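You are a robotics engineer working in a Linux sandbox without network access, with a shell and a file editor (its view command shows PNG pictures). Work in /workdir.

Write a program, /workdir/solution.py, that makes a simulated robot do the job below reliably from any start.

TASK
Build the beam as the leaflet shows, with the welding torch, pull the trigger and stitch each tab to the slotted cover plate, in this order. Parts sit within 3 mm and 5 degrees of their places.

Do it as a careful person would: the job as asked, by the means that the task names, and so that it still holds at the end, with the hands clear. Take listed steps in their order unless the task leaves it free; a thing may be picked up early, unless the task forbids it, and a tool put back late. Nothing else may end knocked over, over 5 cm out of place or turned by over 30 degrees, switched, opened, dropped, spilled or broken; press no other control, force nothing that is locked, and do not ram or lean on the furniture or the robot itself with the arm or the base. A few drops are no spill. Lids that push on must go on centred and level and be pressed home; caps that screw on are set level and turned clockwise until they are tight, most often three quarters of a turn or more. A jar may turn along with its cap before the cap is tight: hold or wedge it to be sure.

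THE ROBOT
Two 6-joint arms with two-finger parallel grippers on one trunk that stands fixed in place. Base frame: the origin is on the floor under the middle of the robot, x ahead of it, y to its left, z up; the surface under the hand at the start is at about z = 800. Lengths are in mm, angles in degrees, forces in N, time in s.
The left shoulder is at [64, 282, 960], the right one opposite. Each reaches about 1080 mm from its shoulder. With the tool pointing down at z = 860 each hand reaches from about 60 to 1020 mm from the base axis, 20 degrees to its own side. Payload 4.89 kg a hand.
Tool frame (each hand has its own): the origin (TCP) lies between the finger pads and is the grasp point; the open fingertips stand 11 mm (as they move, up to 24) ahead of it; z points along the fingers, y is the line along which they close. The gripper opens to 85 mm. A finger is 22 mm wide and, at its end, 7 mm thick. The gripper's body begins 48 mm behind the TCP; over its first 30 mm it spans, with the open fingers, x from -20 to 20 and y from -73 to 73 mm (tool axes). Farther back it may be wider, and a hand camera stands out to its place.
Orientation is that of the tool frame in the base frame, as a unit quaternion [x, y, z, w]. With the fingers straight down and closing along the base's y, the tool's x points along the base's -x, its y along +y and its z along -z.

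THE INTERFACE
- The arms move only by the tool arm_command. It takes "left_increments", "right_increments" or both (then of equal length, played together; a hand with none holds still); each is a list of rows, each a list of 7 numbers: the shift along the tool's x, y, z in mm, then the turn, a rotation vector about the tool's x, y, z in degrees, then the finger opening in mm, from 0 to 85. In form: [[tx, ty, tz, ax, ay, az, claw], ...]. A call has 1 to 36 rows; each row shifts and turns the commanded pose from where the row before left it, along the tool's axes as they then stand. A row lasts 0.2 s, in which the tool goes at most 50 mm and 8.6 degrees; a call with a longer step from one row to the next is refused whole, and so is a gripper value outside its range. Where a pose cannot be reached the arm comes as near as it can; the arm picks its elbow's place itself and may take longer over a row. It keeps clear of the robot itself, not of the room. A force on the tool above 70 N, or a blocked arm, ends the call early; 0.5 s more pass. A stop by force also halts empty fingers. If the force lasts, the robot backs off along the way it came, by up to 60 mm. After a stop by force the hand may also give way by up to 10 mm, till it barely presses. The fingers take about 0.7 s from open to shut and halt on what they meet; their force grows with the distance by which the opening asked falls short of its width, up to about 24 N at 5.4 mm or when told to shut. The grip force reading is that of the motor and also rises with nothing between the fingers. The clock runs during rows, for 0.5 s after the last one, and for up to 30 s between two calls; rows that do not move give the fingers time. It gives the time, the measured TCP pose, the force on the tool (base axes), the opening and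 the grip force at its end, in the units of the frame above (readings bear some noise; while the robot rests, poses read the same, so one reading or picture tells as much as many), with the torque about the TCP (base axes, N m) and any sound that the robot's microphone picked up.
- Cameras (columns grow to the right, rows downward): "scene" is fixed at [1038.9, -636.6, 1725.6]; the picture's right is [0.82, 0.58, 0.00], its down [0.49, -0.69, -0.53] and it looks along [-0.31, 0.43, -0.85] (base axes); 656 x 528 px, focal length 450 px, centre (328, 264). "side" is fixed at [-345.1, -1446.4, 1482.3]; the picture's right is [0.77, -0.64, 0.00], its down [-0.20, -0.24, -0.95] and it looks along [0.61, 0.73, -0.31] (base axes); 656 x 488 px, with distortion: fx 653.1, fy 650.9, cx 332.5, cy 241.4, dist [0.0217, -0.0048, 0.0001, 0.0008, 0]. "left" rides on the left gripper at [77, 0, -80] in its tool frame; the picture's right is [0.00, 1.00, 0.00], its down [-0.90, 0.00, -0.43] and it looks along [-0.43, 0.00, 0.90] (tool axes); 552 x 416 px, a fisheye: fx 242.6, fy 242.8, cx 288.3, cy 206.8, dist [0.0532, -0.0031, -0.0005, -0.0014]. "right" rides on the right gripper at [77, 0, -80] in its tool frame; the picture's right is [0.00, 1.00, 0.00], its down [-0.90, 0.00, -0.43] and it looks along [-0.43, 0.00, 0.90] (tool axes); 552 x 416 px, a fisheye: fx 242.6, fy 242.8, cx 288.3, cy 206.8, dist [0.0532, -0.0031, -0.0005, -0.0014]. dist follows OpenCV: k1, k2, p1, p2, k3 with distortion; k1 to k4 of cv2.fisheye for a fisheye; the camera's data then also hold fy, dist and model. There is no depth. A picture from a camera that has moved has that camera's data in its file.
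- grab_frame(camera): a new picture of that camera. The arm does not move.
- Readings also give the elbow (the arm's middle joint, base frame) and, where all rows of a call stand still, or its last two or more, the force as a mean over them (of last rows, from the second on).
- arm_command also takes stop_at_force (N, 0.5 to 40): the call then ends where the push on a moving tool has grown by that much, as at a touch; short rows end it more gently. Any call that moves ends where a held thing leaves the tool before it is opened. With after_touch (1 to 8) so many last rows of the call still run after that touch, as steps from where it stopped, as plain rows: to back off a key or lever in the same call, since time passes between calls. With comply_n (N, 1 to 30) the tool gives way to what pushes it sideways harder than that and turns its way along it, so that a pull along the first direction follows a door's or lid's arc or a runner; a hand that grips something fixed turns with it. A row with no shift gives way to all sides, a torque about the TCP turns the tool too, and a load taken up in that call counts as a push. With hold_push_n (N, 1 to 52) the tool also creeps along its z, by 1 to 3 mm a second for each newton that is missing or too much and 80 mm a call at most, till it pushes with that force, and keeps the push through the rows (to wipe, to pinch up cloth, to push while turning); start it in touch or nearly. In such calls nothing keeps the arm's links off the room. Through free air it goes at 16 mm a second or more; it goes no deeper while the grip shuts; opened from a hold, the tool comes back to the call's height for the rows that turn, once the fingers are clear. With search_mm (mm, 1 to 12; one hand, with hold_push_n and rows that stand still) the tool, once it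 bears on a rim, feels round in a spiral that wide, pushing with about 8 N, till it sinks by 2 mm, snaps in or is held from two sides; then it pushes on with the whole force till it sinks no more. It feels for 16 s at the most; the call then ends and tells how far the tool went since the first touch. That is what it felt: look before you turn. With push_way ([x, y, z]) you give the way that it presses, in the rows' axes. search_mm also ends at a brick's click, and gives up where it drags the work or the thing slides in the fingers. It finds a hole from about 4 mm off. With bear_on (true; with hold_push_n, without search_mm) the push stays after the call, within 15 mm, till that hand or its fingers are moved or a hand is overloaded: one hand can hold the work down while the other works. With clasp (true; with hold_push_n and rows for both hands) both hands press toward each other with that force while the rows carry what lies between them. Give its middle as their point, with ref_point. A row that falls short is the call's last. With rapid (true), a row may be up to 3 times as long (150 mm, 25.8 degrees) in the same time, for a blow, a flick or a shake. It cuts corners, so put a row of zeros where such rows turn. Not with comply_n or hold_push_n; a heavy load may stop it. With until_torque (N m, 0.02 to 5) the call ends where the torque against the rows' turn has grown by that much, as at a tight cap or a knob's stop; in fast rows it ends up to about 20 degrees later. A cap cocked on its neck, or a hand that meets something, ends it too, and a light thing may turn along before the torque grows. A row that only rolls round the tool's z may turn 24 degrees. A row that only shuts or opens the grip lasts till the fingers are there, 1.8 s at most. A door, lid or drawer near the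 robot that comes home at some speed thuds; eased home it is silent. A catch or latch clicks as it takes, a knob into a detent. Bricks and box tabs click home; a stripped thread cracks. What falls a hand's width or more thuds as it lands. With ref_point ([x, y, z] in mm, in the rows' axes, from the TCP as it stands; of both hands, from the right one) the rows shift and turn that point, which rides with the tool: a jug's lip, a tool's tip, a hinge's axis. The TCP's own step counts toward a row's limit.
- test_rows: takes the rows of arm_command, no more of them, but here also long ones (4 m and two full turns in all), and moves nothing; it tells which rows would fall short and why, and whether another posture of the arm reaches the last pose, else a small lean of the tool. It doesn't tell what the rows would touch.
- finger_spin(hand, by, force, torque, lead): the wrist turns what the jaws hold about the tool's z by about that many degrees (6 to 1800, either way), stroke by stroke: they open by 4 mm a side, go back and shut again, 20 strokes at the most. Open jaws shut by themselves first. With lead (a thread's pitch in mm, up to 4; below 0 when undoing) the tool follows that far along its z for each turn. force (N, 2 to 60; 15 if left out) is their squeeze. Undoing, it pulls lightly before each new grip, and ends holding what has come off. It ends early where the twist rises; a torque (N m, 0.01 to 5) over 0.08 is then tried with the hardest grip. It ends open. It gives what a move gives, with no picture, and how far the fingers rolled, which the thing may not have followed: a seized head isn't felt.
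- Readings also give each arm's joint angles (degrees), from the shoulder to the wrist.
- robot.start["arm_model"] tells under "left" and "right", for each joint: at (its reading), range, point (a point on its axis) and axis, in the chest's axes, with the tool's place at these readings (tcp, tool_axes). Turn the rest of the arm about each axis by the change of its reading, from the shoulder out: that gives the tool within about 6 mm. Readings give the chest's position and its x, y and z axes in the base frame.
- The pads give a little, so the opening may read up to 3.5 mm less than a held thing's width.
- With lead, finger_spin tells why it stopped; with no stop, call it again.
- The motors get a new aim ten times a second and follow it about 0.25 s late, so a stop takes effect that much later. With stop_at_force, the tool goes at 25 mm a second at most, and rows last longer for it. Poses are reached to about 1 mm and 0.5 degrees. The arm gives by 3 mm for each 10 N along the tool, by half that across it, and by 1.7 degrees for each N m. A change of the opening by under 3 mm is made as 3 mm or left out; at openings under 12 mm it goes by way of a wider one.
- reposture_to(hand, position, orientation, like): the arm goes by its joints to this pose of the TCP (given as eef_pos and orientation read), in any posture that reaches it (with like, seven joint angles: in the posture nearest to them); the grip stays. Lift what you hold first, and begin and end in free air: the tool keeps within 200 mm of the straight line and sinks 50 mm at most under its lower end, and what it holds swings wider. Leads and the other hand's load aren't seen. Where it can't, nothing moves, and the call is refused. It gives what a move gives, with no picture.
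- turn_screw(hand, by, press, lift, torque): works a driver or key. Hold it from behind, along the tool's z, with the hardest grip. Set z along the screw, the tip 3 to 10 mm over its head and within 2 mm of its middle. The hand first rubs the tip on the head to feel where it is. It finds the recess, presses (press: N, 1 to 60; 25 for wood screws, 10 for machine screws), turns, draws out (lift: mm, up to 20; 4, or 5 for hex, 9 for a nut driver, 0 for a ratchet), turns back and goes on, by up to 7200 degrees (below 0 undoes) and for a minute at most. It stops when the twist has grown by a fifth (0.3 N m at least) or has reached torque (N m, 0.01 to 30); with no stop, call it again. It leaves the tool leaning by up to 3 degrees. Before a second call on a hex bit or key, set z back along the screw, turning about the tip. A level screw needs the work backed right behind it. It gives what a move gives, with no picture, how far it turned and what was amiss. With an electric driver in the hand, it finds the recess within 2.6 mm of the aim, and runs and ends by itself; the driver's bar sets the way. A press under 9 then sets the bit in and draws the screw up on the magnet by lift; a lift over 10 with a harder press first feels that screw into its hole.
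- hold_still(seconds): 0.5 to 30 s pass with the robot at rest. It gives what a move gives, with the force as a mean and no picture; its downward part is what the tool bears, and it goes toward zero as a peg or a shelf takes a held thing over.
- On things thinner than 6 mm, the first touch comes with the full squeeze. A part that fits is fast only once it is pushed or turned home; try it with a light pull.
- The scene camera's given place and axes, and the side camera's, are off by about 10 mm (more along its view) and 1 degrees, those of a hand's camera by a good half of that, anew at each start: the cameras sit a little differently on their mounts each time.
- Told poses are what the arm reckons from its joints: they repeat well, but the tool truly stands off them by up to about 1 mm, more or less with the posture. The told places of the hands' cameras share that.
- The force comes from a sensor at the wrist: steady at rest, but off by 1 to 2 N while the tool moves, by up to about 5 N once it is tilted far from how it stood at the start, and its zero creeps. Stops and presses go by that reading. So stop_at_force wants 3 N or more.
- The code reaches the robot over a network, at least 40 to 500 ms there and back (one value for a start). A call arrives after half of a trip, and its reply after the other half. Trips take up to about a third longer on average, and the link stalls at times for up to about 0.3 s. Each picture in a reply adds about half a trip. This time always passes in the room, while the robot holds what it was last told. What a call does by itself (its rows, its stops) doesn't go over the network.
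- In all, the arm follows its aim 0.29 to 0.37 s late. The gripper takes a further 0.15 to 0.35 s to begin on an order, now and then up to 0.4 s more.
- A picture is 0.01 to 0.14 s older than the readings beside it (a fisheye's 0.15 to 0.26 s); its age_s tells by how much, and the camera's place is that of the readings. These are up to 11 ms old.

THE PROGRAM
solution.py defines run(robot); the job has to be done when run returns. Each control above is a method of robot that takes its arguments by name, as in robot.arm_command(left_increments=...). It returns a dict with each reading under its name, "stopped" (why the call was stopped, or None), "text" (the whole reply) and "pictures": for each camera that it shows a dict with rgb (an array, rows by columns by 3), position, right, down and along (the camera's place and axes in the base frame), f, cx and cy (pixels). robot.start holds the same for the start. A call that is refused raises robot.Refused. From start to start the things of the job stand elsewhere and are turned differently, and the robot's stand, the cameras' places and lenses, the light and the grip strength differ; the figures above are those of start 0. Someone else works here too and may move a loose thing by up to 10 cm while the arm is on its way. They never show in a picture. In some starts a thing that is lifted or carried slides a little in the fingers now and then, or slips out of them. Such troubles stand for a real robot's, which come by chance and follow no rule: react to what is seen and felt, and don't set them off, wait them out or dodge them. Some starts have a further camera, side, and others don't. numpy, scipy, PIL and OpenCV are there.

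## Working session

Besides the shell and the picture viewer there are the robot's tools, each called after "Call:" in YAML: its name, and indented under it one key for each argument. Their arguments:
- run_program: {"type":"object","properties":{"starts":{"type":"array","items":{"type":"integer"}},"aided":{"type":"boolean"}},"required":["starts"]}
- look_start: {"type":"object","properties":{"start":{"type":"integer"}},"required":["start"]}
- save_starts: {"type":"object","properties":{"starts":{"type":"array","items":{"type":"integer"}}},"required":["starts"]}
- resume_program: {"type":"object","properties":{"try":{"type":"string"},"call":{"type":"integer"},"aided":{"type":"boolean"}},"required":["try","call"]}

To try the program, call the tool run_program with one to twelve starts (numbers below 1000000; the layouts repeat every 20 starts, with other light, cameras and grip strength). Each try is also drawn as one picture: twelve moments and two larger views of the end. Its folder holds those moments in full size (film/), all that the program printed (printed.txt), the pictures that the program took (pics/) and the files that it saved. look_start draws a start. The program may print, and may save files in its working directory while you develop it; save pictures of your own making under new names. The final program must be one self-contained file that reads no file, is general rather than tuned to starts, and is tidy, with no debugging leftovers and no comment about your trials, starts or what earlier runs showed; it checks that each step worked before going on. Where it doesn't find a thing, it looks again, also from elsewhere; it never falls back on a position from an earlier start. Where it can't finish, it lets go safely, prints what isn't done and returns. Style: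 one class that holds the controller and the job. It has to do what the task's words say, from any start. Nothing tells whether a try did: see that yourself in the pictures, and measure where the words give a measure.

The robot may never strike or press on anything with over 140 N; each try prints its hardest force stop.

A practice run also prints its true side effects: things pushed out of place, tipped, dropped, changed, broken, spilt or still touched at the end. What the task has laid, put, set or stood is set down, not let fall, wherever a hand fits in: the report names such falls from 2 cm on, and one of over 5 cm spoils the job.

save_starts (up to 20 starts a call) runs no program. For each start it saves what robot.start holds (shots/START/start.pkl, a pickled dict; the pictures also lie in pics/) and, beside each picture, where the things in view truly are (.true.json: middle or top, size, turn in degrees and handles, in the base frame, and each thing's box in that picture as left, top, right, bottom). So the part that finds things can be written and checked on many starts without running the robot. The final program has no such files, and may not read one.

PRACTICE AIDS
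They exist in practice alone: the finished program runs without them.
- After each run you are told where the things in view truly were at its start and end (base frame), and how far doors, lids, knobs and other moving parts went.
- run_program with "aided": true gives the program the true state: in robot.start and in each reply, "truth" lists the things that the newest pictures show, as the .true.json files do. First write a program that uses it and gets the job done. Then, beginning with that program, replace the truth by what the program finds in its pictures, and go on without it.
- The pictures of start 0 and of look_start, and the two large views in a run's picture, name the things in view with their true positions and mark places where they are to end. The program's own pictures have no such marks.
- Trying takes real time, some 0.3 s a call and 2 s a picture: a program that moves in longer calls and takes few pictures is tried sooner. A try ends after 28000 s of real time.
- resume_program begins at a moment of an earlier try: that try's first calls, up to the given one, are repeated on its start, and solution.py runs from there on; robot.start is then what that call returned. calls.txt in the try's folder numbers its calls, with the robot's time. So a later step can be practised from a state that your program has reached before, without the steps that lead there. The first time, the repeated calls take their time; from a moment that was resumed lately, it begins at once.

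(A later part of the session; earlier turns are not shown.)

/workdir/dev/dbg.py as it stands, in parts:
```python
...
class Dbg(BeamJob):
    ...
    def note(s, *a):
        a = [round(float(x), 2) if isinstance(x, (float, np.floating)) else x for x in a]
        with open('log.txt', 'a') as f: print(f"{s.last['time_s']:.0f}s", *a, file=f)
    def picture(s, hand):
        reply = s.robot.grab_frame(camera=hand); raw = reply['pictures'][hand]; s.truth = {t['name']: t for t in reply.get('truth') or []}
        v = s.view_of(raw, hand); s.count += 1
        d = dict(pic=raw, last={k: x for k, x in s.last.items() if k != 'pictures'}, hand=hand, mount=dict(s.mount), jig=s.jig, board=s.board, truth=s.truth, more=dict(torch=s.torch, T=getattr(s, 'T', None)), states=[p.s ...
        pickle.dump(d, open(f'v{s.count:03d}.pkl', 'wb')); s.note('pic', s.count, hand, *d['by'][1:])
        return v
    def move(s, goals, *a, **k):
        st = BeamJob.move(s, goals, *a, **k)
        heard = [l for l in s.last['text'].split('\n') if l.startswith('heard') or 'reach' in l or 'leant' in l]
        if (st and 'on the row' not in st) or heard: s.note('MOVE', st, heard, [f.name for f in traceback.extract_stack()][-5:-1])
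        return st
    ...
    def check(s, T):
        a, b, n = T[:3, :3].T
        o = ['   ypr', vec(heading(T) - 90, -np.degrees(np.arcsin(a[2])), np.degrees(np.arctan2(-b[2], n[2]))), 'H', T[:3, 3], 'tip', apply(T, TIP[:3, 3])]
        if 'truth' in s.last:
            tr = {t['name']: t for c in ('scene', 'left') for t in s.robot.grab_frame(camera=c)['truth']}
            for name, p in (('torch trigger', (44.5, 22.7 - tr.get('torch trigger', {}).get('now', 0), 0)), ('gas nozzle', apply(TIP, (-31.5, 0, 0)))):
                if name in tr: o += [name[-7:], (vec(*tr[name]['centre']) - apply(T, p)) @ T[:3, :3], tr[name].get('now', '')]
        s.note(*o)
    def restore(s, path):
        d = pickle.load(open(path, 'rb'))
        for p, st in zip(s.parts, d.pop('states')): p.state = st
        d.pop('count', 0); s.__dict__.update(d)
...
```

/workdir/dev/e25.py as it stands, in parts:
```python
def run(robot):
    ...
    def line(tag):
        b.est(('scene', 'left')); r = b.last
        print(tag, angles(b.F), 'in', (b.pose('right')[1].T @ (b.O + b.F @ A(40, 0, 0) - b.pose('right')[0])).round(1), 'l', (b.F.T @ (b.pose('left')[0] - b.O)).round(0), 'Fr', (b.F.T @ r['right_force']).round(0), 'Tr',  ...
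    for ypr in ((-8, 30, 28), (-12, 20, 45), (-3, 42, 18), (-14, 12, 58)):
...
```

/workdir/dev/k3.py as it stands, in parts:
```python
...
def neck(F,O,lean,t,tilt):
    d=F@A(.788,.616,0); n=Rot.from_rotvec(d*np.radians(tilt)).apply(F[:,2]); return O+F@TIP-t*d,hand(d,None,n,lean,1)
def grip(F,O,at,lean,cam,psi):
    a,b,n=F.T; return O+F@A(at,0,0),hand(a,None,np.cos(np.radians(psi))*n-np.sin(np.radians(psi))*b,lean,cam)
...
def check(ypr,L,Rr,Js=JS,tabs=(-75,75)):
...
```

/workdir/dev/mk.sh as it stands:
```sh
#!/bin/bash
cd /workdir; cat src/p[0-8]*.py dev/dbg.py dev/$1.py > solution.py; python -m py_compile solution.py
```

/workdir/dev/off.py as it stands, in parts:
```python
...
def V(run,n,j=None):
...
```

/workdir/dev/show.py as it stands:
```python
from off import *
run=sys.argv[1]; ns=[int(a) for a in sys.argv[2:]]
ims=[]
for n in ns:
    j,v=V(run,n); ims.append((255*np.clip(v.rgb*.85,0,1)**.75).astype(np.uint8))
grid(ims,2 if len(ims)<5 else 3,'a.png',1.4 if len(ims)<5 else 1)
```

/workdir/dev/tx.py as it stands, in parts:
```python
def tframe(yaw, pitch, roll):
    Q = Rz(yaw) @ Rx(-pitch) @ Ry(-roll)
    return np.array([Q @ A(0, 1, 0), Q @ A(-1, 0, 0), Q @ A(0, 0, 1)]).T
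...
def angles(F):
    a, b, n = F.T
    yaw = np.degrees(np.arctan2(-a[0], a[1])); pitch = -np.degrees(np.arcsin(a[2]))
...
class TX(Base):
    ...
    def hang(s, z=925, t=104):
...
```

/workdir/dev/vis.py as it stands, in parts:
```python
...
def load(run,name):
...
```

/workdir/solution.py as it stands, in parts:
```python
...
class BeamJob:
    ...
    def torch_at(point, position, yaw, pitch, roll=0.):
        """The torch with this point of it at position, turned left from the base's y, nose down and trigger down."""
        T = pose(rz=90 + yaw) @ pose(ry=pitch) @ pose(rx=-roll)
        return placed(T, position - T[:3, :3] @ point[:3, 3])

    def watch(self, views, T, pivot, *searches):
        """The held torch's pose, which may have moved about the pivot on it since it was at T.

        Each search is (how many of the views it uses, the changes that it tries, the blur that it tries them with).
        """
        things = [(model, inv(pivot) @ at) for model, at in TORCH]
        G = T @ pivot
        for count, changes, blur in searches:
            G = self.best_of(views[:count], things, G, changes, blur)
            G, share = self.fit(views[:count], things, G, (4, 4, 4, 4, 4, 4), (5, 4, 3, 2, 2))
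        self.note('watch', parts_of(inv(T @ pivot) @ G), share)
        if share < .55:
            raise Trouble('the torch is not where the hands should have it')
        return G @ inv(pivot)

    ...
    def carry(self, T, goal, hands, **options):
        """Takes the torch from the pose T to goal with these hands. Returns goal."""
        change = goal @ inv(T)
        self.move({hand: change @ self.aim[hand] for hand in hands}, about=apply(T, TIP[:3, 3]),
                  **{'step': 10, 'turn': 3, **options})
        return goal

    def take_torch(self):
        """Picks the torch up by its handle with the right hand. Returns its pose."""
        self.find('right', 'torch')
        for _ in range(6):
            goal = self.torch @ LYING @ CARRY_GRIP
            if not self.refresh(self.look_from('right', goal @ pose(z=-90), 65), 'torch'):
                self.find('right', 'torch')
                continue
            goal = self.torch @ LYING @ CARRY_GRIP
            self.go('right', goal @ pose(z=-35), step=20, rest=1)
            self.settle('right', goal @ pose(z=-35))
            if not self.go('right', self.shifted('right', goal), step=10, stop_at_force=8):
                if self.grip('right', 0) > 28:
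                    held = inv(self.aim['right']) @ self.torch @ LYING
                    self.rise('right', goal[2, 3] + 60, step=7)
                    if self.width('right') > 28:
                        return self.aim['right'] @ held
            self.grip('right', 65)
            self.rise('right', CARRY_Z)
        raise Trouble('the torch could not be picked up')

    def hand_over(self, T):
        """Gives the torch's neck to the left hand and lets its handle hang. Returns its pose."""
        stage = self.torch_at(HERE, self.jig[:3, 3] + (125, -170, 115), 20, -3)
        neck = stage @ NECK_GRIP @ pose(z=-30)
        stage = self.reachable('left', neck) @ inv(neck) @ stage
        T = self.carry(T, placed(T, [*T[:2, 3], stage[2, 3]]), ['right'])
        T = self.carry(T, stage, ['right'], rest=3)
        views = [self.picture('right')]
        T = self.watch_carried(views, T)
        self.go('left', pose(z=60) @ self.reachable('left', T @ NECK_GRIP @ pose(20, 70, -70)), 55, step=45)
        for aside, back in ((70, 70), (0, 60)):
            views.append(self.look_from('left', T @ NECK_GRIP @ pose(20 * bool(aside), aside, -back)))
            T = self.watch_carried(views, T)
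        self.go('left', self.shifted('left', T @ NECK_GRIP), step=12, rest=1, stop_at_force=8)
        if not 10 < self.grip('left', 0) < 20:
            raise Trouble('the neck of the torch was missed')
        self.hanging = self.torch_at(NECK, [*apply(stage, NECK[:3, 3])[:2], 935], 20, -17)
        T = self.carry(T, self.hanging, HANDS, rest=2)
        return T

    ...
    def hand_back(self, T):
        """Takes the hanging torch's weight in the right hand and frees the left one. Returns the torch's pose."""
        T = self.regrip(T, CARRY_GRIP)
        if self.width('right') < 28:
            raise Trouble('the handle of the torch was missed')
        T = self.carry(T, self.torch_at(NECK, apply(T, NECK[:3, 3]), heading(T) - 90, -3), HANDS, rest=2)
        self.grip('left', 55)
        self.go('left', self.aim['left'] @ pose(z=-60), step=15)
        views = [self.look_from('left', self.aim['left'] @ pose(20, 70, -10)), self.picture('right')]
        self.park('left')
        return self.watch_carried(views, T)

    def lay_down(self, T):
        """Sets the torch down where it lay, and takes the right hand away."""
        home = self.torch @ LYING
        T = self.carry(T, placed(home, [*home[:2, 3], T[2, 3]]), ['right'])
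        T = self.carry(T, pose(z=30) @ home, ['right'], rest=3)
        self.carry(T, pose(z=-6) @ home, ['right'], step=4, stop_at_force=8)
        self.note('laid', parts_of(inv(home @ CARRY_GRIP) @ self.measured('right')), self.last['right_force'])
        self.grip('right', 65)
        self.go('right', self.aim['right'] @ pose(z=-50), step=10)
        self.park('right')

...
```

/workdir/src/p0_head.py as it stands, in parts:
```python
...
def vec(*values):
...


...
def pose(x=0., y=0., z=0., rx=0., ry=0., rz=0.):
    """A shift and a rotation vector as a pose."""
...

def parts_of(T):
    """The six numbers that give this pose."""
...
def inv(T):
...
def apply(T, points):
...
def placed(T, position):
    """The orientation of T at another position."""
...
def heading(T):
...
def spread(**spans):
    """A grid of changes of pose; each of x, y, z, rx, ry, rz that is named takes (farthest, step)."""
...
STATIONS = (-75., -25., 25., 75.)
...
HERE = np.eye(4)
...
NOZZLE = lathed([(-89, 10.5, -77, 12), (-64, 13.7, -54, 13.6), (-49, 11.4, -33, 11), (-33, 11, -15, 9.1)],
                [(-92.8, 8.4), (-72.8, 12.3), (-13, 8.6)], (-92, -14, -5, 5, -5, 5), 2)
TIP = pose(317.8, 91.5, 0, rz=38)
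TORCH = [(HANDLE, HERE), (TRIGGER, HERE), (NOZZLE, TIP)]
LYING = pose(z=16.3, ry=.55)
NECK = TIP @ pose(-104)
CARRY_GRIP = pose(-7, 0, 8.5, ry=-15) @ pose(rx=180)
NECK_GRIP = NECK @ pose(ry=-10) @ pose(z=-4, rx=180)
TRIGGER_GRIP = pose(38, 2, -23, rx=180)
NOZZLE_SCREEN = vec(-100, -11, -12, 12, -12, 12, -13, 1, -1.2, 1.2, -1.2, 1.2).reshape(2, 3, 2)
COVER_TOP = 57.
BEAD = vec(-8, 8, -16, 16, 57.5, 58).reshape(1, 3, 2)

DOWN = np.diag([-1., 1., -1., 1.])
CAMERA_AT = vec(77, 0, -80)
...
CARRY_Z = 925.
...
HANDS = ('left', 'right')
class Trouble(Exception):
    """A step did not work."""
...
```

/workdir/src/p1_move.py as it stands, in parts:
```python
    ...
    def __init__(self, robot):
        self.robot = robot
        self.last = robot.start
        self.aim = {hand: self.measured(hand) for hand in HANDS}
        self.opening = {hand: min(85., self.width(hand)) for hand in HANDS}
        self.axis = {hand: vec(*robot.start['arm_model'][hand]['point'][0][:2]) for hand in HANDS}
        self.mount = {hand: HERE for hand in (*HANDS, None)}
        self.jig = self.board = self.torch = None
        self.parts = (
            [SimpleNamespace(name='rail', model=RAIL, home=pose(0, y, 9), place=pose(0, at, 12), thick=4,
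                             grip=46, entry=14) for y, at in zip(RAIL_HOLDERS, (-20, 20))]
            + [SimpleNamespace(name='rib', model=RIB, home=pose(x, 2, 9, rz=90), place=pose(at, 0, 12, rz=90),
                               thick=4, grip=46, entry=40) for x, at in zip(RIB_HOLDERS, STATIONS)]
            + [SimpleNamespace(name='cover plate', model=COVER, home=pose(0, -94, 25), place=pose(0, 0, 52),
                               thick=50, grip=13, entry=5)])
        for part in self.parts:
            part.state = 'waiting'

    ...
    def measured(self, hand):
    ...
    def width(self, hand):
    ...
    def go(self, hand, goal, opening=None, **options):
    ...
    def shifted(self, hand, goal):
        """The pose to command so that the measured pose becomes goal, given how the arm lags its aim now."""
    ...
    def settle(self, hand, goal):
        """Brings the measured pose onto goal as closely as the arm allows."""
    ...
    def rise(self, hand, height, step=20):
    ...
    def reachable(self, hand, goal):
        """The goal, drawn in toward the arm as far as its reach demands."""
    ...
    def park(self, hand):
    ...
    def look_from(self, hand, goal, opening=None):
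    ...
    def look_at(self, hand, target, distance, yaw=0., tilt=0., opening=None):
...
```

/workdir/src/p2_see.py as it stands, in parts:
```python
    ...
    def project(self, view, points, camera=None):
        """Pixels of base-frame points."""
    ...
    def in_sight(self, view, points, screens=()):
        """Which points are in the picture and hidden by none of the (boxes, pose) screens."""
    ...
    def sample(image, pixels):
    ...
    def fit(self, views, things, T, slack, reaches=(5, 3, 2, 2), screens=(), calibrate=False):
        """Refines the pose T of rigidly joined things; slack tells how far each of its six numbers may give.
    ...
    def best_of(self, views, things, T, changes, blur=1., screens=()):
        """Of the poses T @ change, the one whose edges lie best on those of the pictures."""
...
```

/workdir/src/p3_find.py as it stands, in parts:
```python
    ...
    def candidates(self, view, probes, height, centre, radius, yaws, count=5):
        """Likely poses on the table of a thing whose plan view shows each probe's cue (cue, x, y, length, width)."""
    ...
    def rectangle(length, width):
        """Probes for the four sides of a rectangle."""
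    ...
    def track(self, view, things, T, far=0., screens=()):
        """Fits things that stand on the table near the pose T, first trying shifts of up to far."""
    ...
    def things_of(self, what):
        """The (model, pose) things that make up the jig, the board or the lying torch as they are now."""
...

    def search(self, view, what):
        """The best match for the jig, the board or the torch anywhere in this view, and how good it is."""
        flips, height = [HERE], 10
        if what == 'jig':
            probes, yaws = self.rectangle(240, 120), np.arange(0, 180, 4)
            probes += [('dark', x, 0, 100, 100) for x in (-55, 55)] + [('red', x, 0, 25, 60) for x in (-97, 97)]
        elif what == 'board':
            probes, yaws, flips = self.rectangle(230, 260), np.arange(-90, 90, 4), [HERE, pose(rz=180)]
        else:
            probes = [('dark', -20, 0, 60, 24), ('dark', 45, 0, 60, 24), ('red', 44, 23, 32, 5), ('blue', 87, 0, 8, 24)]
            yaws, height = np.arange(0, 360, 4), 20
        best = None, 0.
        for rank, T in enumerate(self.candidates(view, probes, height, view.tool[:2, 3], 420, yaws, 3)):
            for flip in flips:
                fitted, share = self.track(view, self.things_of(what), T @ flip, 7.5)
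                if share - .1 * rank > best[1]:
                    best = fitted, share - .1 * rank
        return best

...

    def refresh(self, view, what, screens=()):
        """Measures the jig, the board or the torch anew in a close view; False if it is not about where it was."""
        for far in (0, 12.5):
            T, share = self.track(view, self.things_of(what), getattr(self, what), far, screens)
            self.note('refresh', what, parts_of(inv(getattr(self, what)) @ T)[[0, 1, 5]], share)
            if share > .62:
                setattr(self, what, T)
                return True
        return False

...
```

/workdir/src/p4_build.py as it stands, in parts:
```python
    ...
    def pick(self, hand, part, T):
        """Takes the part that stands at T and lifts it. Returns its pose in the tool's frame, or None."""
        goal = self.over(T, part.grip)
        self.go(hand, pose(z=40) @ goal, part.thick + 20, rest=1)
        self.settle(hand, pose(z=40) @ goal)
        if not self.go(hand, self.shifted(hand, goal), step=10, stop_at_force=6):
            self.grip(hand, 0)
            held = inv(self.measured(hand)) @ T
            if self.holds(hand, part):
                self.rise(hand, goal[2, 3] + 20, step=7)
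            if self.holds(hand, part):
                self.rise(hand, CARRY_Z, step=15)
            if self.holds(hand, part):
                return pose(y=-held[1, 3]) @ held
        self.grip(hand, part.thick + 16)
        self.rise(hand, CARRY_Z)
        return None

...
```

```bash
cd /workdir/dev; cat > k5.py <<'E'
from k3 import *
def g2(F,O):
    P,R=grip(F,O,38,0,1,0); return P+23*R[:,2],R
JS=[A(685,-185,0),A(735,-135,0),A(585,-135,0),A(585,-35,0),A(685,15,0)]
for ypr in ((10,39,22),(10,43,25),(20,43,25),(0,43,25),(10,39,30),(20,39,30),(10,47,22),(20,47,22),(10,45,30)):
    print(ypr,angles(tframe(*ypr))[3],'H',-tframe(*ypr)@TIP)
    for lean in (10,20):
        w,a,b=check(ypr,lambda F,O:neck(F,O,lean,104,0),g2,JS)
        print('  neck',lean,w,a[3:6],b[3:6],a[9:],b[9:])
E
time python k5.py
```

```text
(10, 39, 22) 42.5 H [ 122. -204.  227.]
  neck 10 {'extl': 779, 'extr': 712, 'zl': 902, 'zr': 902, 'gap': 50, 'leaf': 119, 'err': 0} [133.  69. -18.] [161.  82.   5.] [118. 119.  60.] [154. 131.  91.]
  neck 20 {'extl': 813, 'extr': 712, 'zl': 902, 'zr': 902, 'gap': 34, 'leaf': 120, 'err': 0} [108.  73. -20.] [144.  82.   3.] [118. 119.  60.] [154. 131.  91.]
(10, 43, 25) 46.7 H [ 117. -185.  245.]
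  neck 10 {'extl': 759, 'extr': 712, 'zl': 902, 'zr': 902, 'gap': 46, 'leaf': 123, 'err': 0} [143.  67. -16.] [169.  83.   7.] [120. 122.  57.] [158. 136.  89.]
  neck 20 {'extl': 791, 'extr': 712, 'zl': 902, 'zr': 902, 'gap': 32, 'leaf': 124, 'err': 0} [123.  70. -19.] [151.  81.   5.] [120. 122.  57.] [158. 136.  89.]
(20, 43, 25) 46.7 H [ 147. -162.  245.]
  neck 10 {'extl': 754, 'extr': 719, 'zl': 902, 'zr': 902, 'gap': 32, 'leaf': 115, 'err': 0} [145.  73.  -6.] [172.  90.  16.] [130. 115.  49.] [163. 132.  76.]
  neck 20 {'extl': 784, 'extr': 719, 'zl': 902, 'zr': 902, 'gap': 23, 'leaf': 115, 'err': 0} [126.  74.  -9.] [155.  86.  15.] [130. 115.  49.] [163. 132.  76.]
(0, 43, 25) 46.7 H [  83. -202.  245.]
  neck 10 {'extl': 766, 'extr': 710, 'zl': 902, 'zr': 902, 'gap': 50, 'leaf': 127, 'err': 0} [139.  62. -26.] [164.  76.  -2.] [108. 128.  67.] [150. 138. 104.]
  neck 20 {'extl': 799, 'extr': 710, 'zl': 902, 'zr': 902, 'gap': 37, 'leaf': 128, 'err': 0} [118.  67. -29.] [147.  77.  -4.] [108. 128.  67.] [150. 138. 104.]
(10, 39, 30) 47.3 H [ 115. -198.  236.]
  neck 10 {'extl': 762, 'extr': 682, 'zl': 902, 'zr': 902, 'gap': 44, 'leaf': 126, 'err': 0} [142.  74. -14.] [170.  90.   8.] [133. 114.  56.] [165. 131.  85.]
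  neck 20 {'extl': 793, 'extr': 682, 'zl': 902, 'zr': 902, 'gap': 30, 'leaf': 127, 'err': 0} [122.  77. -15.] [154.  89.   8.] [133. 114.  56.] [165. 131.  85.]
(20, 39, 30) 47.3 H [ 147. -175.  236.]
  neck 10 {'extl': 762, 'extr': 694, 'zl': 902, 'zr': 902, 'gap': 30, 'leaf': 121, 'err': 0} [142.  81.  -4.] [172.  97.  17.] [140. 107.  48.] [168. 126.  73.]
  neck 20 {'extl': 791, 'extr': 694, 'zl': 902, 'zr': 902, 'gap': 22, 'leaf': 121, 'err': 0} [123.  82.  -6.] [155.  94.  17.] [140. 107.  48.] [168. 126.  73.]
(10, 47, 22) 47.2 H [ 116. -170.  256.]
  neck 10 {'extl': 754, 'extr': 736, 'zl': 902, 'zr': 902, 'gap': 48, 'leaf': 122, 'err': 0} [145.  61. -17.] [169.  77.   7.] [110. 128.  59.] [153. 140.  94.]
  neck 20 {'extl': 784, 'extr': 736, 'zl': 902, 'zr': 902, 'gap': 33, 'leaf': 123, 'err': 0} [126.  65. -21.] [151.  76.   4.] [110. 128.  59.] [153. 140.  94.]
(20, 47, 22) 47.2 H [ 144. -148.  256.]
  neck 10 {'extl': 745, 'extr': 738, 'zl': 902, 'zr': 902, 'gap': 33, 'leaf': 112, 'err': 0} [149.  67.  -7.] [174.  84.  15.] [122. 121.  49.] [160. 137.  79.]
  neck 20 {'extl': 774, 'extr': 738, 'zl': 902, 'zr': 902, 'gap': 24, 'leaf': 112, 'err': 0} [131.  69. -11.] [156.  81.  13.] [122. 121.  49.] [160. 137.  79.]
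(10, 45, 30) 50.8 H [ 110. -172.  257.]
  neck 10 {'extl': 743, 'extr': 700, 'zl': 902, 'zr': 902, 'gap': 41, 'leaf': 128, 'err': 0} [151.  68. -12.] [177.  86.  10.] [129. 121.  54.] [165. 138.  85.]
  neck 20 {'extl': 771, 'extr': 700, 'zl': 902, 'zr': 902, 'gap': 29, 'leaf': 129, 'err': 0} [133.  71. -15.] [159.  85.   8.] [129. 121.  54.] [165. 138.  85.]
real	0m5.120s
user	0m5.167s
sys	0m0.098s
```

```bash
cd /workdir; python - <<'E'
import pickle
M = pickle.load(open('/workdir/shots/0/start.pkl','rb'))['arm_model']
print(M['left']['range'],M['right']['range'])
E
cd dev; cat > t14.py <<'E'
from off import *
def black(j,v,x):
    ring=np.array([(x+s*2.1,y,57) for s in (-1,1) for y in np.arange(-10,10.1,1)]+[(x+d,s*10.2,57) for s in (-1,1) for d in (-1,0,1)])
    plate=np.array([(x+s*13,y,57) for s in (-1,1) for y in np.arange(-10,10.1,2)])
    g=v.rgb.mean(2)
    f=lambda p:j.sample(g,j.project(v,apply(j.jig,p))[None])[0]
    vis=j.in_sight(v,apply(j.jig,ring),[(NOZZLE_SCREEN,v.tool@inleft@TIP)])
    r=f(ring)/np.median(f(plate))
    return round(vis.mean(),2),np.percentile(r[vis],[0,10,30,50,90]) if vis.any() else None
j,v=V('036',16); inleft=inv(v.tool)@j.T
for run,n in (('036',14),('038',1),('038',5),('038',8),('038',11),('038',14),('038',21),('038',22)):
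    j,v=V(run,n)
    print(run,n)
    for x in STATIONS: print('  ',x,*black(j,v,x))
E
python t14.py
```

```text
[[-170.0, 170.0], [-95.0, 112.0], [0.0, 0.0], [2.0, 164.0], [-66.0, 273.0], [-170.0, 170.0], [-175.0, 175.0]] [[-170.0, 170.0], [-95.0, 112.0], [0.0, 0.0], [2.0, 164.0], [-66.0, 273.0], [-170.0, 170.0], [-175.0, 175.0]]
036 14
   -75.0 1.0 [0.11 0.39 0.6  0.63 0.94]
   -25.0 1.0 [0.12 0.4  0.48 0.52 0.9 ]
   25.0 1.0 [0.15 0.26 0.32 0.42 0.71]
   75.0 0.79 [0.17 0.22 0.3  0.5  0.64]
038 1
   -75.0 1.0 [0.07 0.31 0.34 0.5  0.85]
   -25.0 0.58 [0.13 0.28 0.33 0.39 0.96]
   25.0 0.0 None
   75.0 0.0 None
038 5
   -75.0 1.0 [0.65 0.9  1.06 1.13 1.42]
   -25.0 1.0 [0.03 0.06 0.09 0.25 0.51]
   25.0 0.0 None
   75.0 0.0 None
038 8
   -75.0 1.0 [0.57 0.91 1.31 1.55 1.82]
   -25.0 1.0 [0.67 0.85 0.99 1.09 1.44]
   25.0 0.88 [0.04 0.09 0.12 0.17 0.45]
   75.0 0.0 None
038 11
   -75.0 1.0 [0.59 0.93 1.21 1.47 1.89]
   -25.0 1.0 [0.49 0.97 1.17 1.31 1.82]
   25.0 1.0 [0.02 0.2  0.53 0.84 1.54]
   75.0 1.0 [0.04 0.11 0.21 0.39 0.87]
038 14
   -75.0 1.0 [0.74 0.9  1.21 1.38 1.81]
   -25.0 1.0 [0.73 0.88 0.98 1.08 1.67]
   25.0 1.0 [0.1  0.27 0.44 0.83 1.35]
   75.0 0.46 [0.09 0.12 0.14 0.2  0.74]
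038 21
   -75.0 1.0 [0.68 0.76 0.88 0.97 1.51]
   -25.0 1.0 [0.74 0.8  0.92 1.04 1.69]
   25.0 1.0 [0.22 0.32 0.53 1.06 1.59]
   75.0 1.0 [0.15 0.39 0.58 0.83 1.75]
038 22
   -75.0 1.0 [0.5  0.97 1.09 1.26 1.87]
   -25.0 1.0 [0.42 0.69 0.93 1.06 1.73]
   25.0 1.0 [0.1  0.28 0.59 0.7  1.33]
   75.0 1.0 [0.11 0.42 0.51 0.81 1.46]
```

```bash
cd /workdir/dev; cat > t15.py <<'E'
from off import *
j,v=V('036',16); inleft=inv(v.tool)@j.T
for run,n in (('036',12),('036',13),('036',14),('038',1),('038',14),('038',21)):
    j,v=V(run,n); v.screens.append((NOZZLE_SCREEN,v.tool@inleft@TIP)); t=time.time()
    T,s=j.search(v,'jig'); print(run,n,s,parts_of(inv(j.jig)@T),time.time()-t)
E
python t15.py
```

```text
036 12 0.8198473282442749 [-0.2  -0.07  0.    0.    0.    0.  ] 8.71127200126648
036 13 0.6077571669477235 [ 0.24 -0.13  0.    0.    0.    0.15] 8.30585765838623
036 14 0.32271468144044324 [-127.76   -0.43    0.      0.      0.      0.01] 6.446517467498779
038 1 0.26140567200986436 [-207.66 -117.64    0.      0.      0.     85.25] 6.22882080078125
038 14 0.3218884120171674 [-126.33    0.13    0.      0.      0.     -0.13] 5.746816158294678
038 21 0.7354085603112841 [-0.06  0.54  0.    0.    0.   -0.19] 5.489956855773926
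```

```bash
cd /workdir; cat > src/p5_torch.py <<'E'

    # ------------------------------------------------------------------ handling the torch

    @staticmethod
    def torch_at(point, position, yaw, pitch, roll=0.):
        """The torch with this point of it at position, turned left from the base's y, nose down and trigger down."""
        T = pose(rz=90 + yaw) @ pose(ry=pitch) @ pose(rx=-roll)
        return placed(T, position - T[:3, :3] @ point[:3, 3])

    def watch(self, views, T, pivot, *searches):
        """The held torch's pose, which may have moved about the pivot on it since it was at T.

        Each search is (how many of the views it uses, the changes that it tries, the blur that it tries them with).
        """
        things = [(model, inv(pivot) @ at) for model, at in TORCH]
        G, share = T @ pivot, 0.
        for count, changes, blur in searches:
            G = self.best_of(views[:count], things, G, changes, blur)
            G, share = self.fit(views[:count], things, G, (4, 4, 4, 4, 4, 4), (5, 4, 3, 2, 2))
        self.note('watch', parts_of(inv(T @ pivot) @ G), share)
        if share < .5:
            raise Trouble('the torch is not where the hands should have it')
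        return G @ inv(pivot)

    def watch_carried(self, views, T):
        return self.watch(views, T, CARRY_GRIP, (len(views), spread(z=(8, 4), rx=(6, 3), ry=(18, 2), rz=(1, 1)), 2))

    def watch_hanging(self):
        views = [self.picture(hand) for hand in HANDS]
        T = self.watch(views, self.measured('left') @ self.in_left, NECK,
                       (1, spread(x=(4, 2), z=(8, 4), ry=(12, 1), rz=(4, 1)), 1.5),
                       (2, spread(rx=(14, 1), ry=(3, 1), rz=(2, .5)), 2.5))
        self.in_left = inv(self.measured('left')) @ T
        return T

    def carry(self, T, goal, hands, **options):
        """Takes the torch from the pose T to goal with these hands. Returns goal."""
        change = goal @ inv(T)
        stopped = self.move({hand: change @ self.aim[hand] for hand in hands}, about=apply(T, TIP[:3, 3]),
                            **{'step': 10, 'turn': 3, **options})
        if min(self.width(hand) for hand in hands) < 10:
            raise Trouble('the torch slipped out of a hand')
        if stopped and 'stop_at_force' not in options:
            raise Trouble(f'the torch could not be carried: {stopped}')
        return goal

    def take_torch(self):
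        """Picks the torch up by its handle with the right hand. Returns its pose."""
        self.find('right', 'torch')
        for _ in range(6):
            goal = self.torch @ LYING @ CARRY_GRIP
            if not self.refresh(self.look_from('right', goal @ pose(z=-90), 65), 'torch'):
                self.find('right', 'torch')
                continue
            goal = self.torch @ LYING @ CARRY_GRIP
            self.go('right', goal @ pose(z=-35), step=20, rest=1)
            self.settle('right', goal @ pose(z=-35))
            if not self.go('right', self.shifted('right', goal), step=10, stop_at_force=8):
                if self.grip('right', 0) > 28:
                    if self.torch_home is None:
                        self.torch_home = self.torch @ LYING
                    held = inv(self.aim['right']) @ self.torch @ LYING
                    self.rise('right', goal[2, 3] + 20, step=4)
                    if self.width('right') > 28:
                        self.rise('right', goal[2, 3] + 90, step=7)
                    if self.width('right') > 28:
                        return self.aim['right'] @ held
            self.note('torch missed', self.width('right'), self.last['stopped'])
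            self.grip('right', 65)
            self.rise('right', CARRY_Z)
        raise Trouble('the torch could not be picked up')

    def hand_over(self, T):
        """Takes the torch's neck in the left hand too, and lowers its handle to where it can hang."""
        stage = self.torch_at(HERE, self.jig[:3, 3] + (125, -170, 115), 20, -3)
        neck = stage @ NECK_GRIP @ pose(z=-30)
        stage = self.reachable('left', neck) @ inv(neck) @ stage
        T = self.carry(T, stage, ['right'], rest=3)
        views = [self.picture('right')]
        T = self.watch_carried(views, T)
        self.go('left', pose(z=60) @ self.reachable('left', T @ NECK_GRIP @ pose(20, 70, -70)), 55, step=45)
        for offset in (pose(20, 70, -70), pose(0, 0, -60)):
            views.append(self.look_from('left', T @ NECK_GRIP @ offset))
            T = self.watch_carried(views, T)
        self.go('left', self.shifted('left', T @ NECK_GRIP), step=12, rest=1, stop_at_force=8)
        if not 10 < self.grip('left', 0) < 20:
            raise Trouble('the neck of the torch was missed')
        self.in_left = inv(self.measured('left')) @ T
        self.carry(T, self.torch_at(NECK, [*apply(stage, NECK[:3, 3])[:2], 935], 20, -17), HANDS, rest=2)

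    def regrip(self, grip):
        """Moves the right hand to this grip while the torch hangs from the left one. Returns the torch's pose."""
        self.grip('right', 85)
        T = self.watch_hanging()
        here = inv(T) @ self.measured('right')
        self.go('right', T @ placed(grip, (here[0, 3], grip[1, 3], max(here[2, 3], grip[2, 3]))), step=10, turn=5)
        self.go('right', T @ grip, step=10, turn=5, rest=2)
        T = self.watch_hanging()
        self.settle('right', T @ grip)
        if self.grip('right', 0) < 28:
            raise Trouble('the handle of the torch was missed')
        self.note('regrip', self.width('right'), self.last['right_finger_force'], self.last['right_force'])
        return T

    def hand_back(self):
        """Takes the hanging torch's weight in the right hand and frees the left one. Returns the torch's pose."""
        T = self.regrip(CARRY_GRIP)
        T = self.carry(T, self.torch_at(NECK, apply(T, NECK[:3, 3]), heading(T) - 90, -3), HANDS, rest=2)
        self.grip('left', 55)
        self.go('left', self.aim['left'] @ pose(z=-60), step=15)
        views = [self.look_from('left', self.aim['left'] @ pose(20, 70, -10)), self.picture('right')]
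        self.park('left')
        return self.watch_carried(views, T)

    def lay_down(self, T):
        """Sets the torch down where it lay, and takes the right hand away."""
        home = self.torch_home
        T = self.carry(T, placed(home, [*home[:2, 3], T[2, 3]]), ['right'])
        T = self.carry(T, pose(z=30) @ home, ['right'], rest=3)
        self.carry(T, pose(z=-6) @ home, ['right'], step=4, stop_at_force=8)
        self.note('laid', parts_of(inv(home @ CARRY_GRIP) @ self.measured('right')), self.last['right_force'])
        self.grip('right', 65)
        self.go('right', self.aim['right'] @ pose(z=-50), step=10)
        self.torch = home @ inv(LYING)
E
cat > src/p6_weld.py <<'E'

    # ------------------------------------------------------------------ welding

    def shift(self, steps):
        """Moves both hands alike, a row for each of these steps along the jig's axes."""
        steps = np.array(steps, float) @ self.jig[:3, :3].T
        rows = {hand + '_increments': [[*map(float, step @ self.aim[hand][:3, :3]), 0., 0., 0., self.opening[hand]]
                                       for step in steps] for hand in HANDS}
        self.last = self.robot.arm_command(**rows)
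        for hand in HANDS:
            self.aim[hand] = self.measured(hand) if self.last['stopped'] else pose(*steps.sum(0)) @ self.aim[hand]
        if self.last['stopped']:
            raise Trouble(f'the torch could not be guided: {self.last["stopped"]}')

    def tip(self):
        """Where the wire's tip is, in the jig's frame."""
        return apply(inv(self.jig) @ self.measured('left') @ self.in_left, TIP[:3, 3])

    def tip_to(self, *point):
        way = vec(*point) - self.tip()
        count = min(30, int(np.linalg.norm(way) / 8) + 1)
        self.shift([way / count] * count + [(0, 0, 0)] * 3)

    def see_nozzle(self):
        """Measures the nozzle in a new view of the left camera, and returns that view."""
        view = self.picture('left')
        nozzle, G = [(NOZZLE, inv(NECK) @ TIP)], view.tool @ self.in_left @ NECK
        G = self.best_of([view], nozzle, G, spread(x=(4, 2), z=(10, 2), ry=(8, 1), rz=(3, 1)), 1.2)
        G, share = self.fit([view], nozzle, G, (4, 4, 4, 0, 4, 4), (4, 3, 2, 2))
        self.note('wire', parts_of(inv(view.tool @ self.in_left @ NECK) @ G), share, 'elev', np.degrees(np.arcsin(-G[2, 0])), self.last['left_force'], self.last['right_force'], self.width('right'))
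        if share < .6:
            raise Trouble('the nozzle is not where the hands should have it')
        self.in_left = inv(view.tool) @ G @ inv(NECK)
        view.screens.append((NOZZLE_SCREEN, view.tool @ self.in_left @ TIP))
        return view

    def see_work(self):
        """Measures the nozzle and the beam in one view, and returns that view."""
        view = self.see_nozzle()
        if not self.refresh(view, 'jig', [(BEAD, self.jig @ pose(x)) for x in self.struck]):
            raise Trouble('the beam is not where it was')
        self.note('tip', self.tip())
        return view

    def covered(self, view, x):
        """Whether a bead hides the black gap round the tab at x."""
        gap = [(x + s * 2.1, y, COVER_TOP) for s in (-1, 1) for y in range(-10, 11)]
        gap += [(x + d, s * 10.2, COVER_TOP) for s in (-1, 1) for d in (-1, 0, 1)]
        plate = [(x + s * 13, y, COVER_TOP) for s in (-1, 1) for y in range(-10, 11, 2)]
        gap, plate = (self.sample(view.rgb.mean(2), self.project(view, apply(self.jig, points))[None])
                      for points in (gap, plate))
        self.note('covered', x, np.percentile(gap / np.median(plate), [0, 10, 20, 30, 50, 90]))
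        return np.percentile(gap, 20) > .5 * np.median(plate)

    def stitch(self, x):
        """Draws the wire along the tab at x in one pass, bearing on it lightly, and checks the bead."""
        for depth in (1.5, 3.):
            for _ in range(4):
                self.tip_to(x, STITCH / 2, COVER_TOP + 6)
                self.see_work()
                down = vec(x, STITCH / 2, COVER_TOP - depth) - self.tip()
                if np.linalg.norm(down + (0, 0, 6 + depth)) < 2.5:
                    break
            else:
                raise Trouble('the wire does not stay over its tab')
            self.shift([down / 3] * 3 + [(0, -STITCH / 22, 0)] * 22 + [(0, 0, 0)] * 2 + [(0, 0, 7)] * 2)
            self.struck.add(x)
            self.tip_to(x + 28, 5, COVER_TOP + 18)
            self.last = self.robot.hold_still(seconds=3)
            if self.covered(self.see_work(), x):
                self.open_tabs.remove(x)
                return
        raise Trouble('the torch lays no bead')

    def stitch_tabs(self):
        """Pulls the trigger, stands the torch up over the beam, stitches the open tabs and lets it hang again."""
        T = self.regrip(TRIGGER_GRIP)
        held, path = inv(self.aim['left']) @ T, [T]
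        first, hanging = apply(T, TIP[:3, 3]), vec(heading(T) - 90, -np.degrees(np.arcsin(T[2, 0])), 0)
        try:
            for stage in (.25, .5, .75, 1):
                tip = first + stage * (apply(self.jig, vec(75, 0, COVER_TOP + 38)) - first)
                goal = self.torch_at(TIP, tip, *(hanging + stage * (WELDING - hanging)))
                path.append(self.carry(path[-1], goal, HANDS, rest=3))
                view = self.see_nozzle()
                if stage == .5 and not self.refresh(view, 'jig', [(BEAD, self.jig @ pose(x)) for x in self.struck]):
                    if not self.spot(view, 'jig'):
                        raise Trouble('the beam was not found')
            self.see_work()
            for x in list(self.open_tabs):
                self.tip_to(x, STITCH / 2, COVER_TOP + 20)
                self.stitch(x)
        finally:
            if min(self.width(hand) for hand in HANDS) > 10:
                T = self.aim['left'] @ held
                for goal in [pose(z=20) @ T, *path[:-1][::-1]]:
                    T = self.carry(T, goal, HANDS)

    def weld(self):
        self.park('left')
        self.hand_over(self.take_torch())
        for _ in range(3):
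            try:
                self.stitch_tabs()
                break
            except Trouble as trouble:
                print(f'Stitching was broken off: {trouble}.')
        self.lay_down(self.hand_back())
        self.torch_home = None
        self.park('right')
E
python - <<'E'
s=open('/workdir/src/p0_head.py').read()
s=s.replace("COVER_TOP = 57.\n","COVER_TOP = 57.\nSTITCH = 17.5\nWELDING = vec(8, 44, 25)  # the torch's yaw, pitch and roll\n")
open('/workdir/src/p0_head.py','w').write(s)
s=open('/workdir/src/p1_move.py').read()
s=s.replace("        self.jig = self.board = self.torch = None\n","        self.jig = self.board = self.torch = self.torch_home = self.in_left = None\n        self.open_tabs, self.struck = list(STATIONS), set()\n")
open('/workdir/src/p1_move.py','w').write(s)
s=open('/workdir/src/p3_find.py').read()
a=s.index("    def search("); b=s.index("    def refresh(")
s=s[:a]+'''    def spot(self, view, what):
        """Searches all of this view for the jig, the board or the torch. False if it is not there."""
        flips, height = [HERE], 10
        if what == 'jig':
            probes, yaws = self.rectangle(240, 120), np.arange(0, 180, 4)
            probes += [('dark', x, 0, 100, 100) for x in (-55, 55)] + [('red', x, 0, 25, 60) for x in (-97, 97)]
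        elif what == 'board':
            probes, yaws, flips = self.rectangle(230, 260), np.arange(-90, 90, 4), [HERE, pose(rz=180)]
        else:
            probes = [('dark', -20, 0, 60, 24), ('dark', 45, 0, 60, 24), ('red', 44, 23, 32, 5), ('blue', 87, 0, 8, 24)]
            yaws, height = np.arange(0, 360, 4), 20
        best, merit = None, .55
        for rank, T in enumerate(self.candidates(view, probes, height, view.tool[:2, 3], 420, yaws, 3)):
            for flip in flips:
                fitted, share = self.track(view, self.things_of(what), T @ flip, 7.5)
                if share - .1 * rank > merit:
                    best, merit = fitted, share - .1 * rank
        self.note('spot', what, merit)
        if best is not None:
            setattr(self, what, best @ pose(rz=180) if what == 'jig' and best[1, 0] < 0 else best)
        return best is not None

    def find(self, hand, what):
        """Looks for the jig, the board or the torch from high above, from one place after another."""
        known = getattr(self, what)
        first = vec(650, {'jig': -100, 'board': 170, 'torch': -350}[what]) if known is None else known[:2, 3]
        farthest = (800 if first[1] < -200 else 720, 280)
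        self.rise(hand, 960)
        for offset in ((0, 0), (-70, -90), (-70, 90), (90, 0), (-160, 0)):
            if self.spot(self.look_from(hand, pose(*np.minimum(first + offset, farthest), 1100) @ DOWN), what):
                return
        raise Trouble(f'the {what} was not found')

'''+s[b:]
open('/workdir/src/p3_find.py','w').write(s)
s=open('/workdir/dev/dbg.py').read()
s=s.replace("more=dict(torch=s.torch, T=getattr(s, 'T', None))","more=dict(torch=s.torch, T=getattr(s, 'T', None), in_left=s.in_left)")
s=s.replace("if 'truth' in s.last:","if getattr(s, 'checking', 0) and 'truth' in s.last:")
s+='''    def survey(s):
        s.park('right'); s.rise('left', 1000)
        for x in (-50, 50): s.look_at('left', apply(s.jig, vec(x, 0, 57)), 130, 0, 0, 85)
        a = s.aim['left']
        s.go('left', placed(pose(rz=25) @ pose(ry=-75) @ DOWN, s.jig[:3, 3] + (-60, 400, 260)), step=30, rest=2); s.picture('left')
        s.go('left', a, step=30)
'''
open('/workdir/dev/dbg.py','w').write(s)
E
cat > dev/r5.py <<'E'
def run(robot):
    j = Dbg(robot)
    J = np.array([t for t in robot.grab_frame(camera='scene')['truth'] if t['name'] in ('welding torch',)][0]['centre'])
    j.restore({(745, -191): '/workdir/runs/033_start6/built.pkl', (745, -291): '/workdir/runs/033_start2/built.pkl', (895, -291): '/workdir/runs/033_start15/built.pkl'}[tuple(J[:2].round().astype(int))])
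    j.checking = 1
    try:
        j.weld(); j.survey()
    except Trouble as e:
        print('TROUBLE', e)
E
dev/mk.sh r5
```

```text
(no output)
```

Call:
resume_program:
  try: "033_start2"
  call: 212
  aided: true

```text
start 2: the program ran to its end; ended at 601 s after 98 calls; force stops 0; side effects: none; picture: runs/039_start2/film.png
truly, at the start (base frame, mm): long notched rail middle [601.0, 245.0, 829.0], turned 1.0 degrees; long notched rail middle [602.0, 205.0, 829.0], turned 1.0 degrees; short cross rib middle [522.0, 134.0, 831.0], turned -89.0 degrees; short cross rib middle [576.0, 135.0, 831.0], turned -89.0 degrees; short cross rib middle [630.0, 135.0, 831.0], turned -89.0 degrees; short cross rib middle [684.0, 136.0, 831.0], turned -89.0 degrees; slotted cover plate middle [604.0, 39.0, 827.0], turned 1.0 degrees; welding torch middle [745.0, -291.0, 814.0], turned -144.0 degrees; beam parts board middle [603.0, 133.0, 812.0], turned -89.0 degrees; welding magnet middle [555.0, 326.0, 808.0], turned 10.0 degrees; trigger mode dial middle [730.0, 445.0, 1068.0], turned to 0.0 degrees (shut 0.0, open 70.0); steel test coupon middle [550.0, -335.0, 803.0], turned -86.0 degrees; beam jig middle [585.0, -135.0, 813.0], turned -90.0 degrees; steel test coupon middle [695.0, -348.0, 803.0], turned -95.0 degrees; torch trigger middle [761.0, -368.0, 815.0], slid to -0.0 (shut 0.0, open 4.0); gas nozzle middle [720.0, -117.0, 813.0], turned -144.0 degrees
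truly, at the end (base frame, mm): long notched rail middle [565.0, -135.0, 832.0], turned -90.0 degrees; long notched rail middle [605.0, -135.0, 832.0], turned -90.0 degrees; short cross rib middle [585.0, -210.0, 834.0], turned 0.0 degrees; short cross rib middle [585.0, -161.0, 834.0], turned 0.0 degrees; short cross rib middle [586.0, -110.0, 834.0], turned 0.0 degrees; short cross rib middle [586.0, -61.0, 834.0], turned 0.0 degrees; slotted cover plate middle [586.0, -136.0, 854.0], turned -90.0 degrees; welding torch middle [616.0, -209.0, 918.0], turned -131.0 degrees; torch trigger middle [648.0, -274.0, 891.0], slid to -0.0 (shut 0.0, open 4.0); gas nozzle middle [554.0, -56.0, 980.0], turned -131.0 degrees; steel test coupon middle [695.0, -348.0, 803.0], turned -95.0 degrees; beam jig middle [585.0, -135.0, 813.0], turned -90.0 degrees; steel test coupon middle [550.0, -335.0, 803.0], turned -86.0 degrees; flat steel plate middle [857.0, -292.0, 803.0], turned -82.0 degrees; beam parts board middle [603.0, 133.0, 812.0], turned -89.0 degrees; pliers middle [632.0, -562.0, 808.0], turned -82.0 degrees
truly, parts that move: trigger mode dial turns from 0 (shut) to 70 (open) degrees: 0 at the start, 0 to 0 on the way, 0 at the end; torch trigger slides from 0 (shut) to 4 (open) mm: -0 at the start, -0 to 4.1 on the way, -0 at the end; gas test button slides from 0 (shut) to 4 (open) mm: -0 at the start, -0 to -0 on the way, -0 at the end; current dial turns from 0 (shut) to 200 (open) degrees: 100 at the start, 100 to 100 on the way, 100 at the end
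Stitching was broken off: the beam is not where it was.
Stitching was broken off: the nozzle is not where the hands should have it.
Stitching was broken off: the torch is not where the hands should have it.
TROUBLE the torch is not where the hands should have it
```

```bash
cd /workdir; cat runs/039_start2/log.txt | grep -v " pic " | cut -c1-200; cat runs/039_start2/printed.txt | tail
```

```text
421s spot torch 0.95
436s refresh torch [ 0.33 -0.47  0.08] 0.89
459s watch [-0.41 -0.59  1.41 -3.3   2.63  1.73] 0.85
459s    ypr [17.53 -5.69  2.55] H [ 710.5  -305.07  913.9 ] tip [527.95 -30.68 941.35] trigger [-0.27  0.62 -0.25] -0.0
465s watch [ 0.07  0.21  0.12  0.75 -0.06  0.1 ] 0.89
465s    ypr [17.63 -5.62  1.81] H [ 710.56 -304.95  913.81] tip [527.52 -30.97 942.07] trigger [-0.32  0.62 -0.41] -0.0  nozzle [ 0.79  0.27 -0.31] 
468s watch [-0.01  0.03 -0.06  0.13 -0.08  0.01] 0.9
468s    ypr [17.65 -5.54  1.69] H [ 710.58 -304.99  913.86] tip [527.45 -31.04 941.85] trigger [-0.27  0.62 -0.45] -0.0  nozzle [ 0.75  0.21 -1.1 ] 
483s watch [ 0.38  1.43 -5.41 -7.23  8.69 -4.1 ] 0.5
483s    ypr [ 15.06 -14.74   9.65] H [ 687.78 -307.48  873.71] tip [519.78 -30.38 939.71] trigger [ 1.53  1.66 -2.59] -0.0  nozzle [ 1.85 -4.38 14.98] 
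490s watch [ 0.9  -1.07 -0.49 13.94 -9.45 -0.9 ] 0.51
490s    ypr [ 14.11 -13.77  -7.43] H [ 684.06 -306.06  869.57] tip [521.53 -31.55 956.72] trigger [ 0.48 -0.03 -4.28] -0.0  nozzle [ 0.53 -0.37  4.72] 
501s MOVE None ['heard: click'] ['stitch_tabs', 'regrip', 'grip', 'go']
501s regrip 41.0 18.5 [0.5, -0.8, -1.7]
505s wire [-0.03 -0.58  6.39  0.01  0.66 -0.6 ] 0.94 elev 4.8 [0.7, 2.5, 1.7] [0.0, -2.5, -11.6] 40.0
509s wire [ 0.02  0.06  0.03  0.01 -2.02 -0.33] 0.9 elev 17.9 [-2.0, 4.4, 3.4] [2.4, -6.3, -13.3] 39.2
509s refresh jig [ 0.11 -0.17 -0.13] 0.94
514s wire [ 0.02  0.01  0.42 -0.   -0.78  0.08] 0.95 elev 32.19 [-3.2, 8.6, 2.3] [4.7, -9.6, -14.5] 39.2
518s wire [ 0.15 -0.03  0.94 -0.   -3.17  0.42] 0.93 elev 42.18 [-5.7, 9.4, 2.4] [7.3, -11.0, -13.1] 39.2
518s wire [-0.03 -0.   -0.24  0.   -0.28  0.01] 0.92 elev 41.91 [-5.7, 9.4, 2.4] [7.3, -11.0, -13.1] 39.2
518s refresh jig [-0.17  0.18 -0.06] 0.86
518s tip [ 87.81   8.74 109.41]
528s wire [ 0.24  0.11 -0.07  0.    0.08  0.28] 0.9 elev 41.82 [-6.7, 9.5, 2.8] [8.7, -9.4, -13.5] 39.2
528s refresh jig [-0.17 -0.4  -0.04] 0.48
528s refresh jig [-0.17 -0.4  -0.04] 0.48
547s watch [ 0.46  0.07  0.4  -7.56  7.28 -0.19] 0.72
547s    ypr [ 13.3  -16.98  -0.32] H [ 682.18 -305.85  868.21] tip [523.26 -31.24 961.51] trigger [-0.61  0.36 -1.21] -0.0  nozzle [-0.34  0.6  -1.1 ] 
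552s watch [-0.06  0.02 -0.12  0.47 -0.12 -0.12] 0.8
552s    ypr [ 13.17 -16.78  -0.81] H [ 681.77 -306.31  868.63] tip [523.45 -31.25 961.62] trigger [-0.44 -0.06 -1.73] -0.0  nozzle [ 0.65  0.49 -1.45] 
564s MOVE None ['heard: click'] ['stitch_tabs', 'regrip', 'grip', 'go']
564s regrip 42.1 14.4 [1.4, -0.4, -1.0]
568s wire [-0.21 -0.01 -0.44 -0.   -0.23 -0.3 ] 0.88 elev 2.3 [0.3, 0.1, 2.8] [0.6, -0.4, -13.1] 40.7
572s wire [-0.12 -0.03  0.24  0.   -2.29 -0.15] 0.95 elev 15.87 [-0.6, 2.8, 5.1] [1.5, -3.3, -15.4] 39.6
572s refresh jig [-0.23  0.43  0.28] 0.9
576s wire [ 0.68 -0.35  5.94 -0.   -4.06  0.06] 0.9 elev 27.02 [-3.0, 3.5, 5.9] [3.5, -4.0, -16.7] 41.0
580s MOVE None ['heard: click'] ['run', 'weld', 'stitch_tabs', 'carry']
580s wire [-4.28 -0.09  5.56  0.02 -0.6   2.89] 0.31 elev 39.66 [-3.8, 6.2, 5.1] [5.9, -7.6, -16.9] 38.9
597s watch [-1.03 -0.25 10.7  11.73 -2.54 -1.24] 0.43
600s watch [-0.1   0.47  5.93  1.77 -5.04 -2.19] 0.32
Stitching was broken off: the beam is not where it was.
Stitching was broken off: the nozzle is not where the hands should have it.
Stitching was broken off: the torch is not where the hands should have it.
TROUBLE the torch is not where the hands should have it
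```

```bash
cd /workdir; grep " pic " runs/039_start2/log.txt | cut -c1-80 | paste - - -; cd dev; python show.py 039 6 7 14 15 22 23 24 25 26
```

```text
421s pic 1 right take_torch find look_from	436s pic 2 right weld take_torch look_from	459s pic 3 right run weld hand_over
465s pic 4 left weld hand_over look_from	468s pic 5 left weld hand_over look_from	483s pic 6 left stitch_tabs regrip watch_hanging
483s pic 7 right stitch_tabs regrip watch_hanging	490s pic 8 left stitch_tabs regrip watch_hanging	490s pic 9 right stitch_tabs regrip watch_hanging
505s pic 10 left weld stitch_tabs see_nozzle	509s pic 11 left weld stitch_tabs see_nozzle	514s pic 12 left weld stitch_tabs see_nozzle
518s pic 13 left weld stitch_tabs see_nozzle	518s pic 14 left stitch_tabs see_work see_nozzle	528s pic 15 left stitch see_work see_nozzle
547s pic 16 left stitch_tabs regrip watch_hanging	547s pic 17 right stitch_tabs regrip watch_hanging	552s pic 18 left stitch_tabs regrip watch_hanging
552s pic 19 right stitch_tabs regrip watch_hanging	568s pic 20 left weld stitch_tabs see_nozzle	572s pic 21 left weld stitch_tabs see_nozzle
576s pic 22 left weld stitch_tabs see_nozzle	580s pic 23 left weld stitch_tabs see_nozzle	597s pic 24 left stitch_tabs regrip watch_hanging
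597s pic 25 right stitch_tabs regrip watch_hanging	600s pic 26 left hand_back regrip watch_hanging	600s pic 27 right hand_back regrip watch_hanging
```

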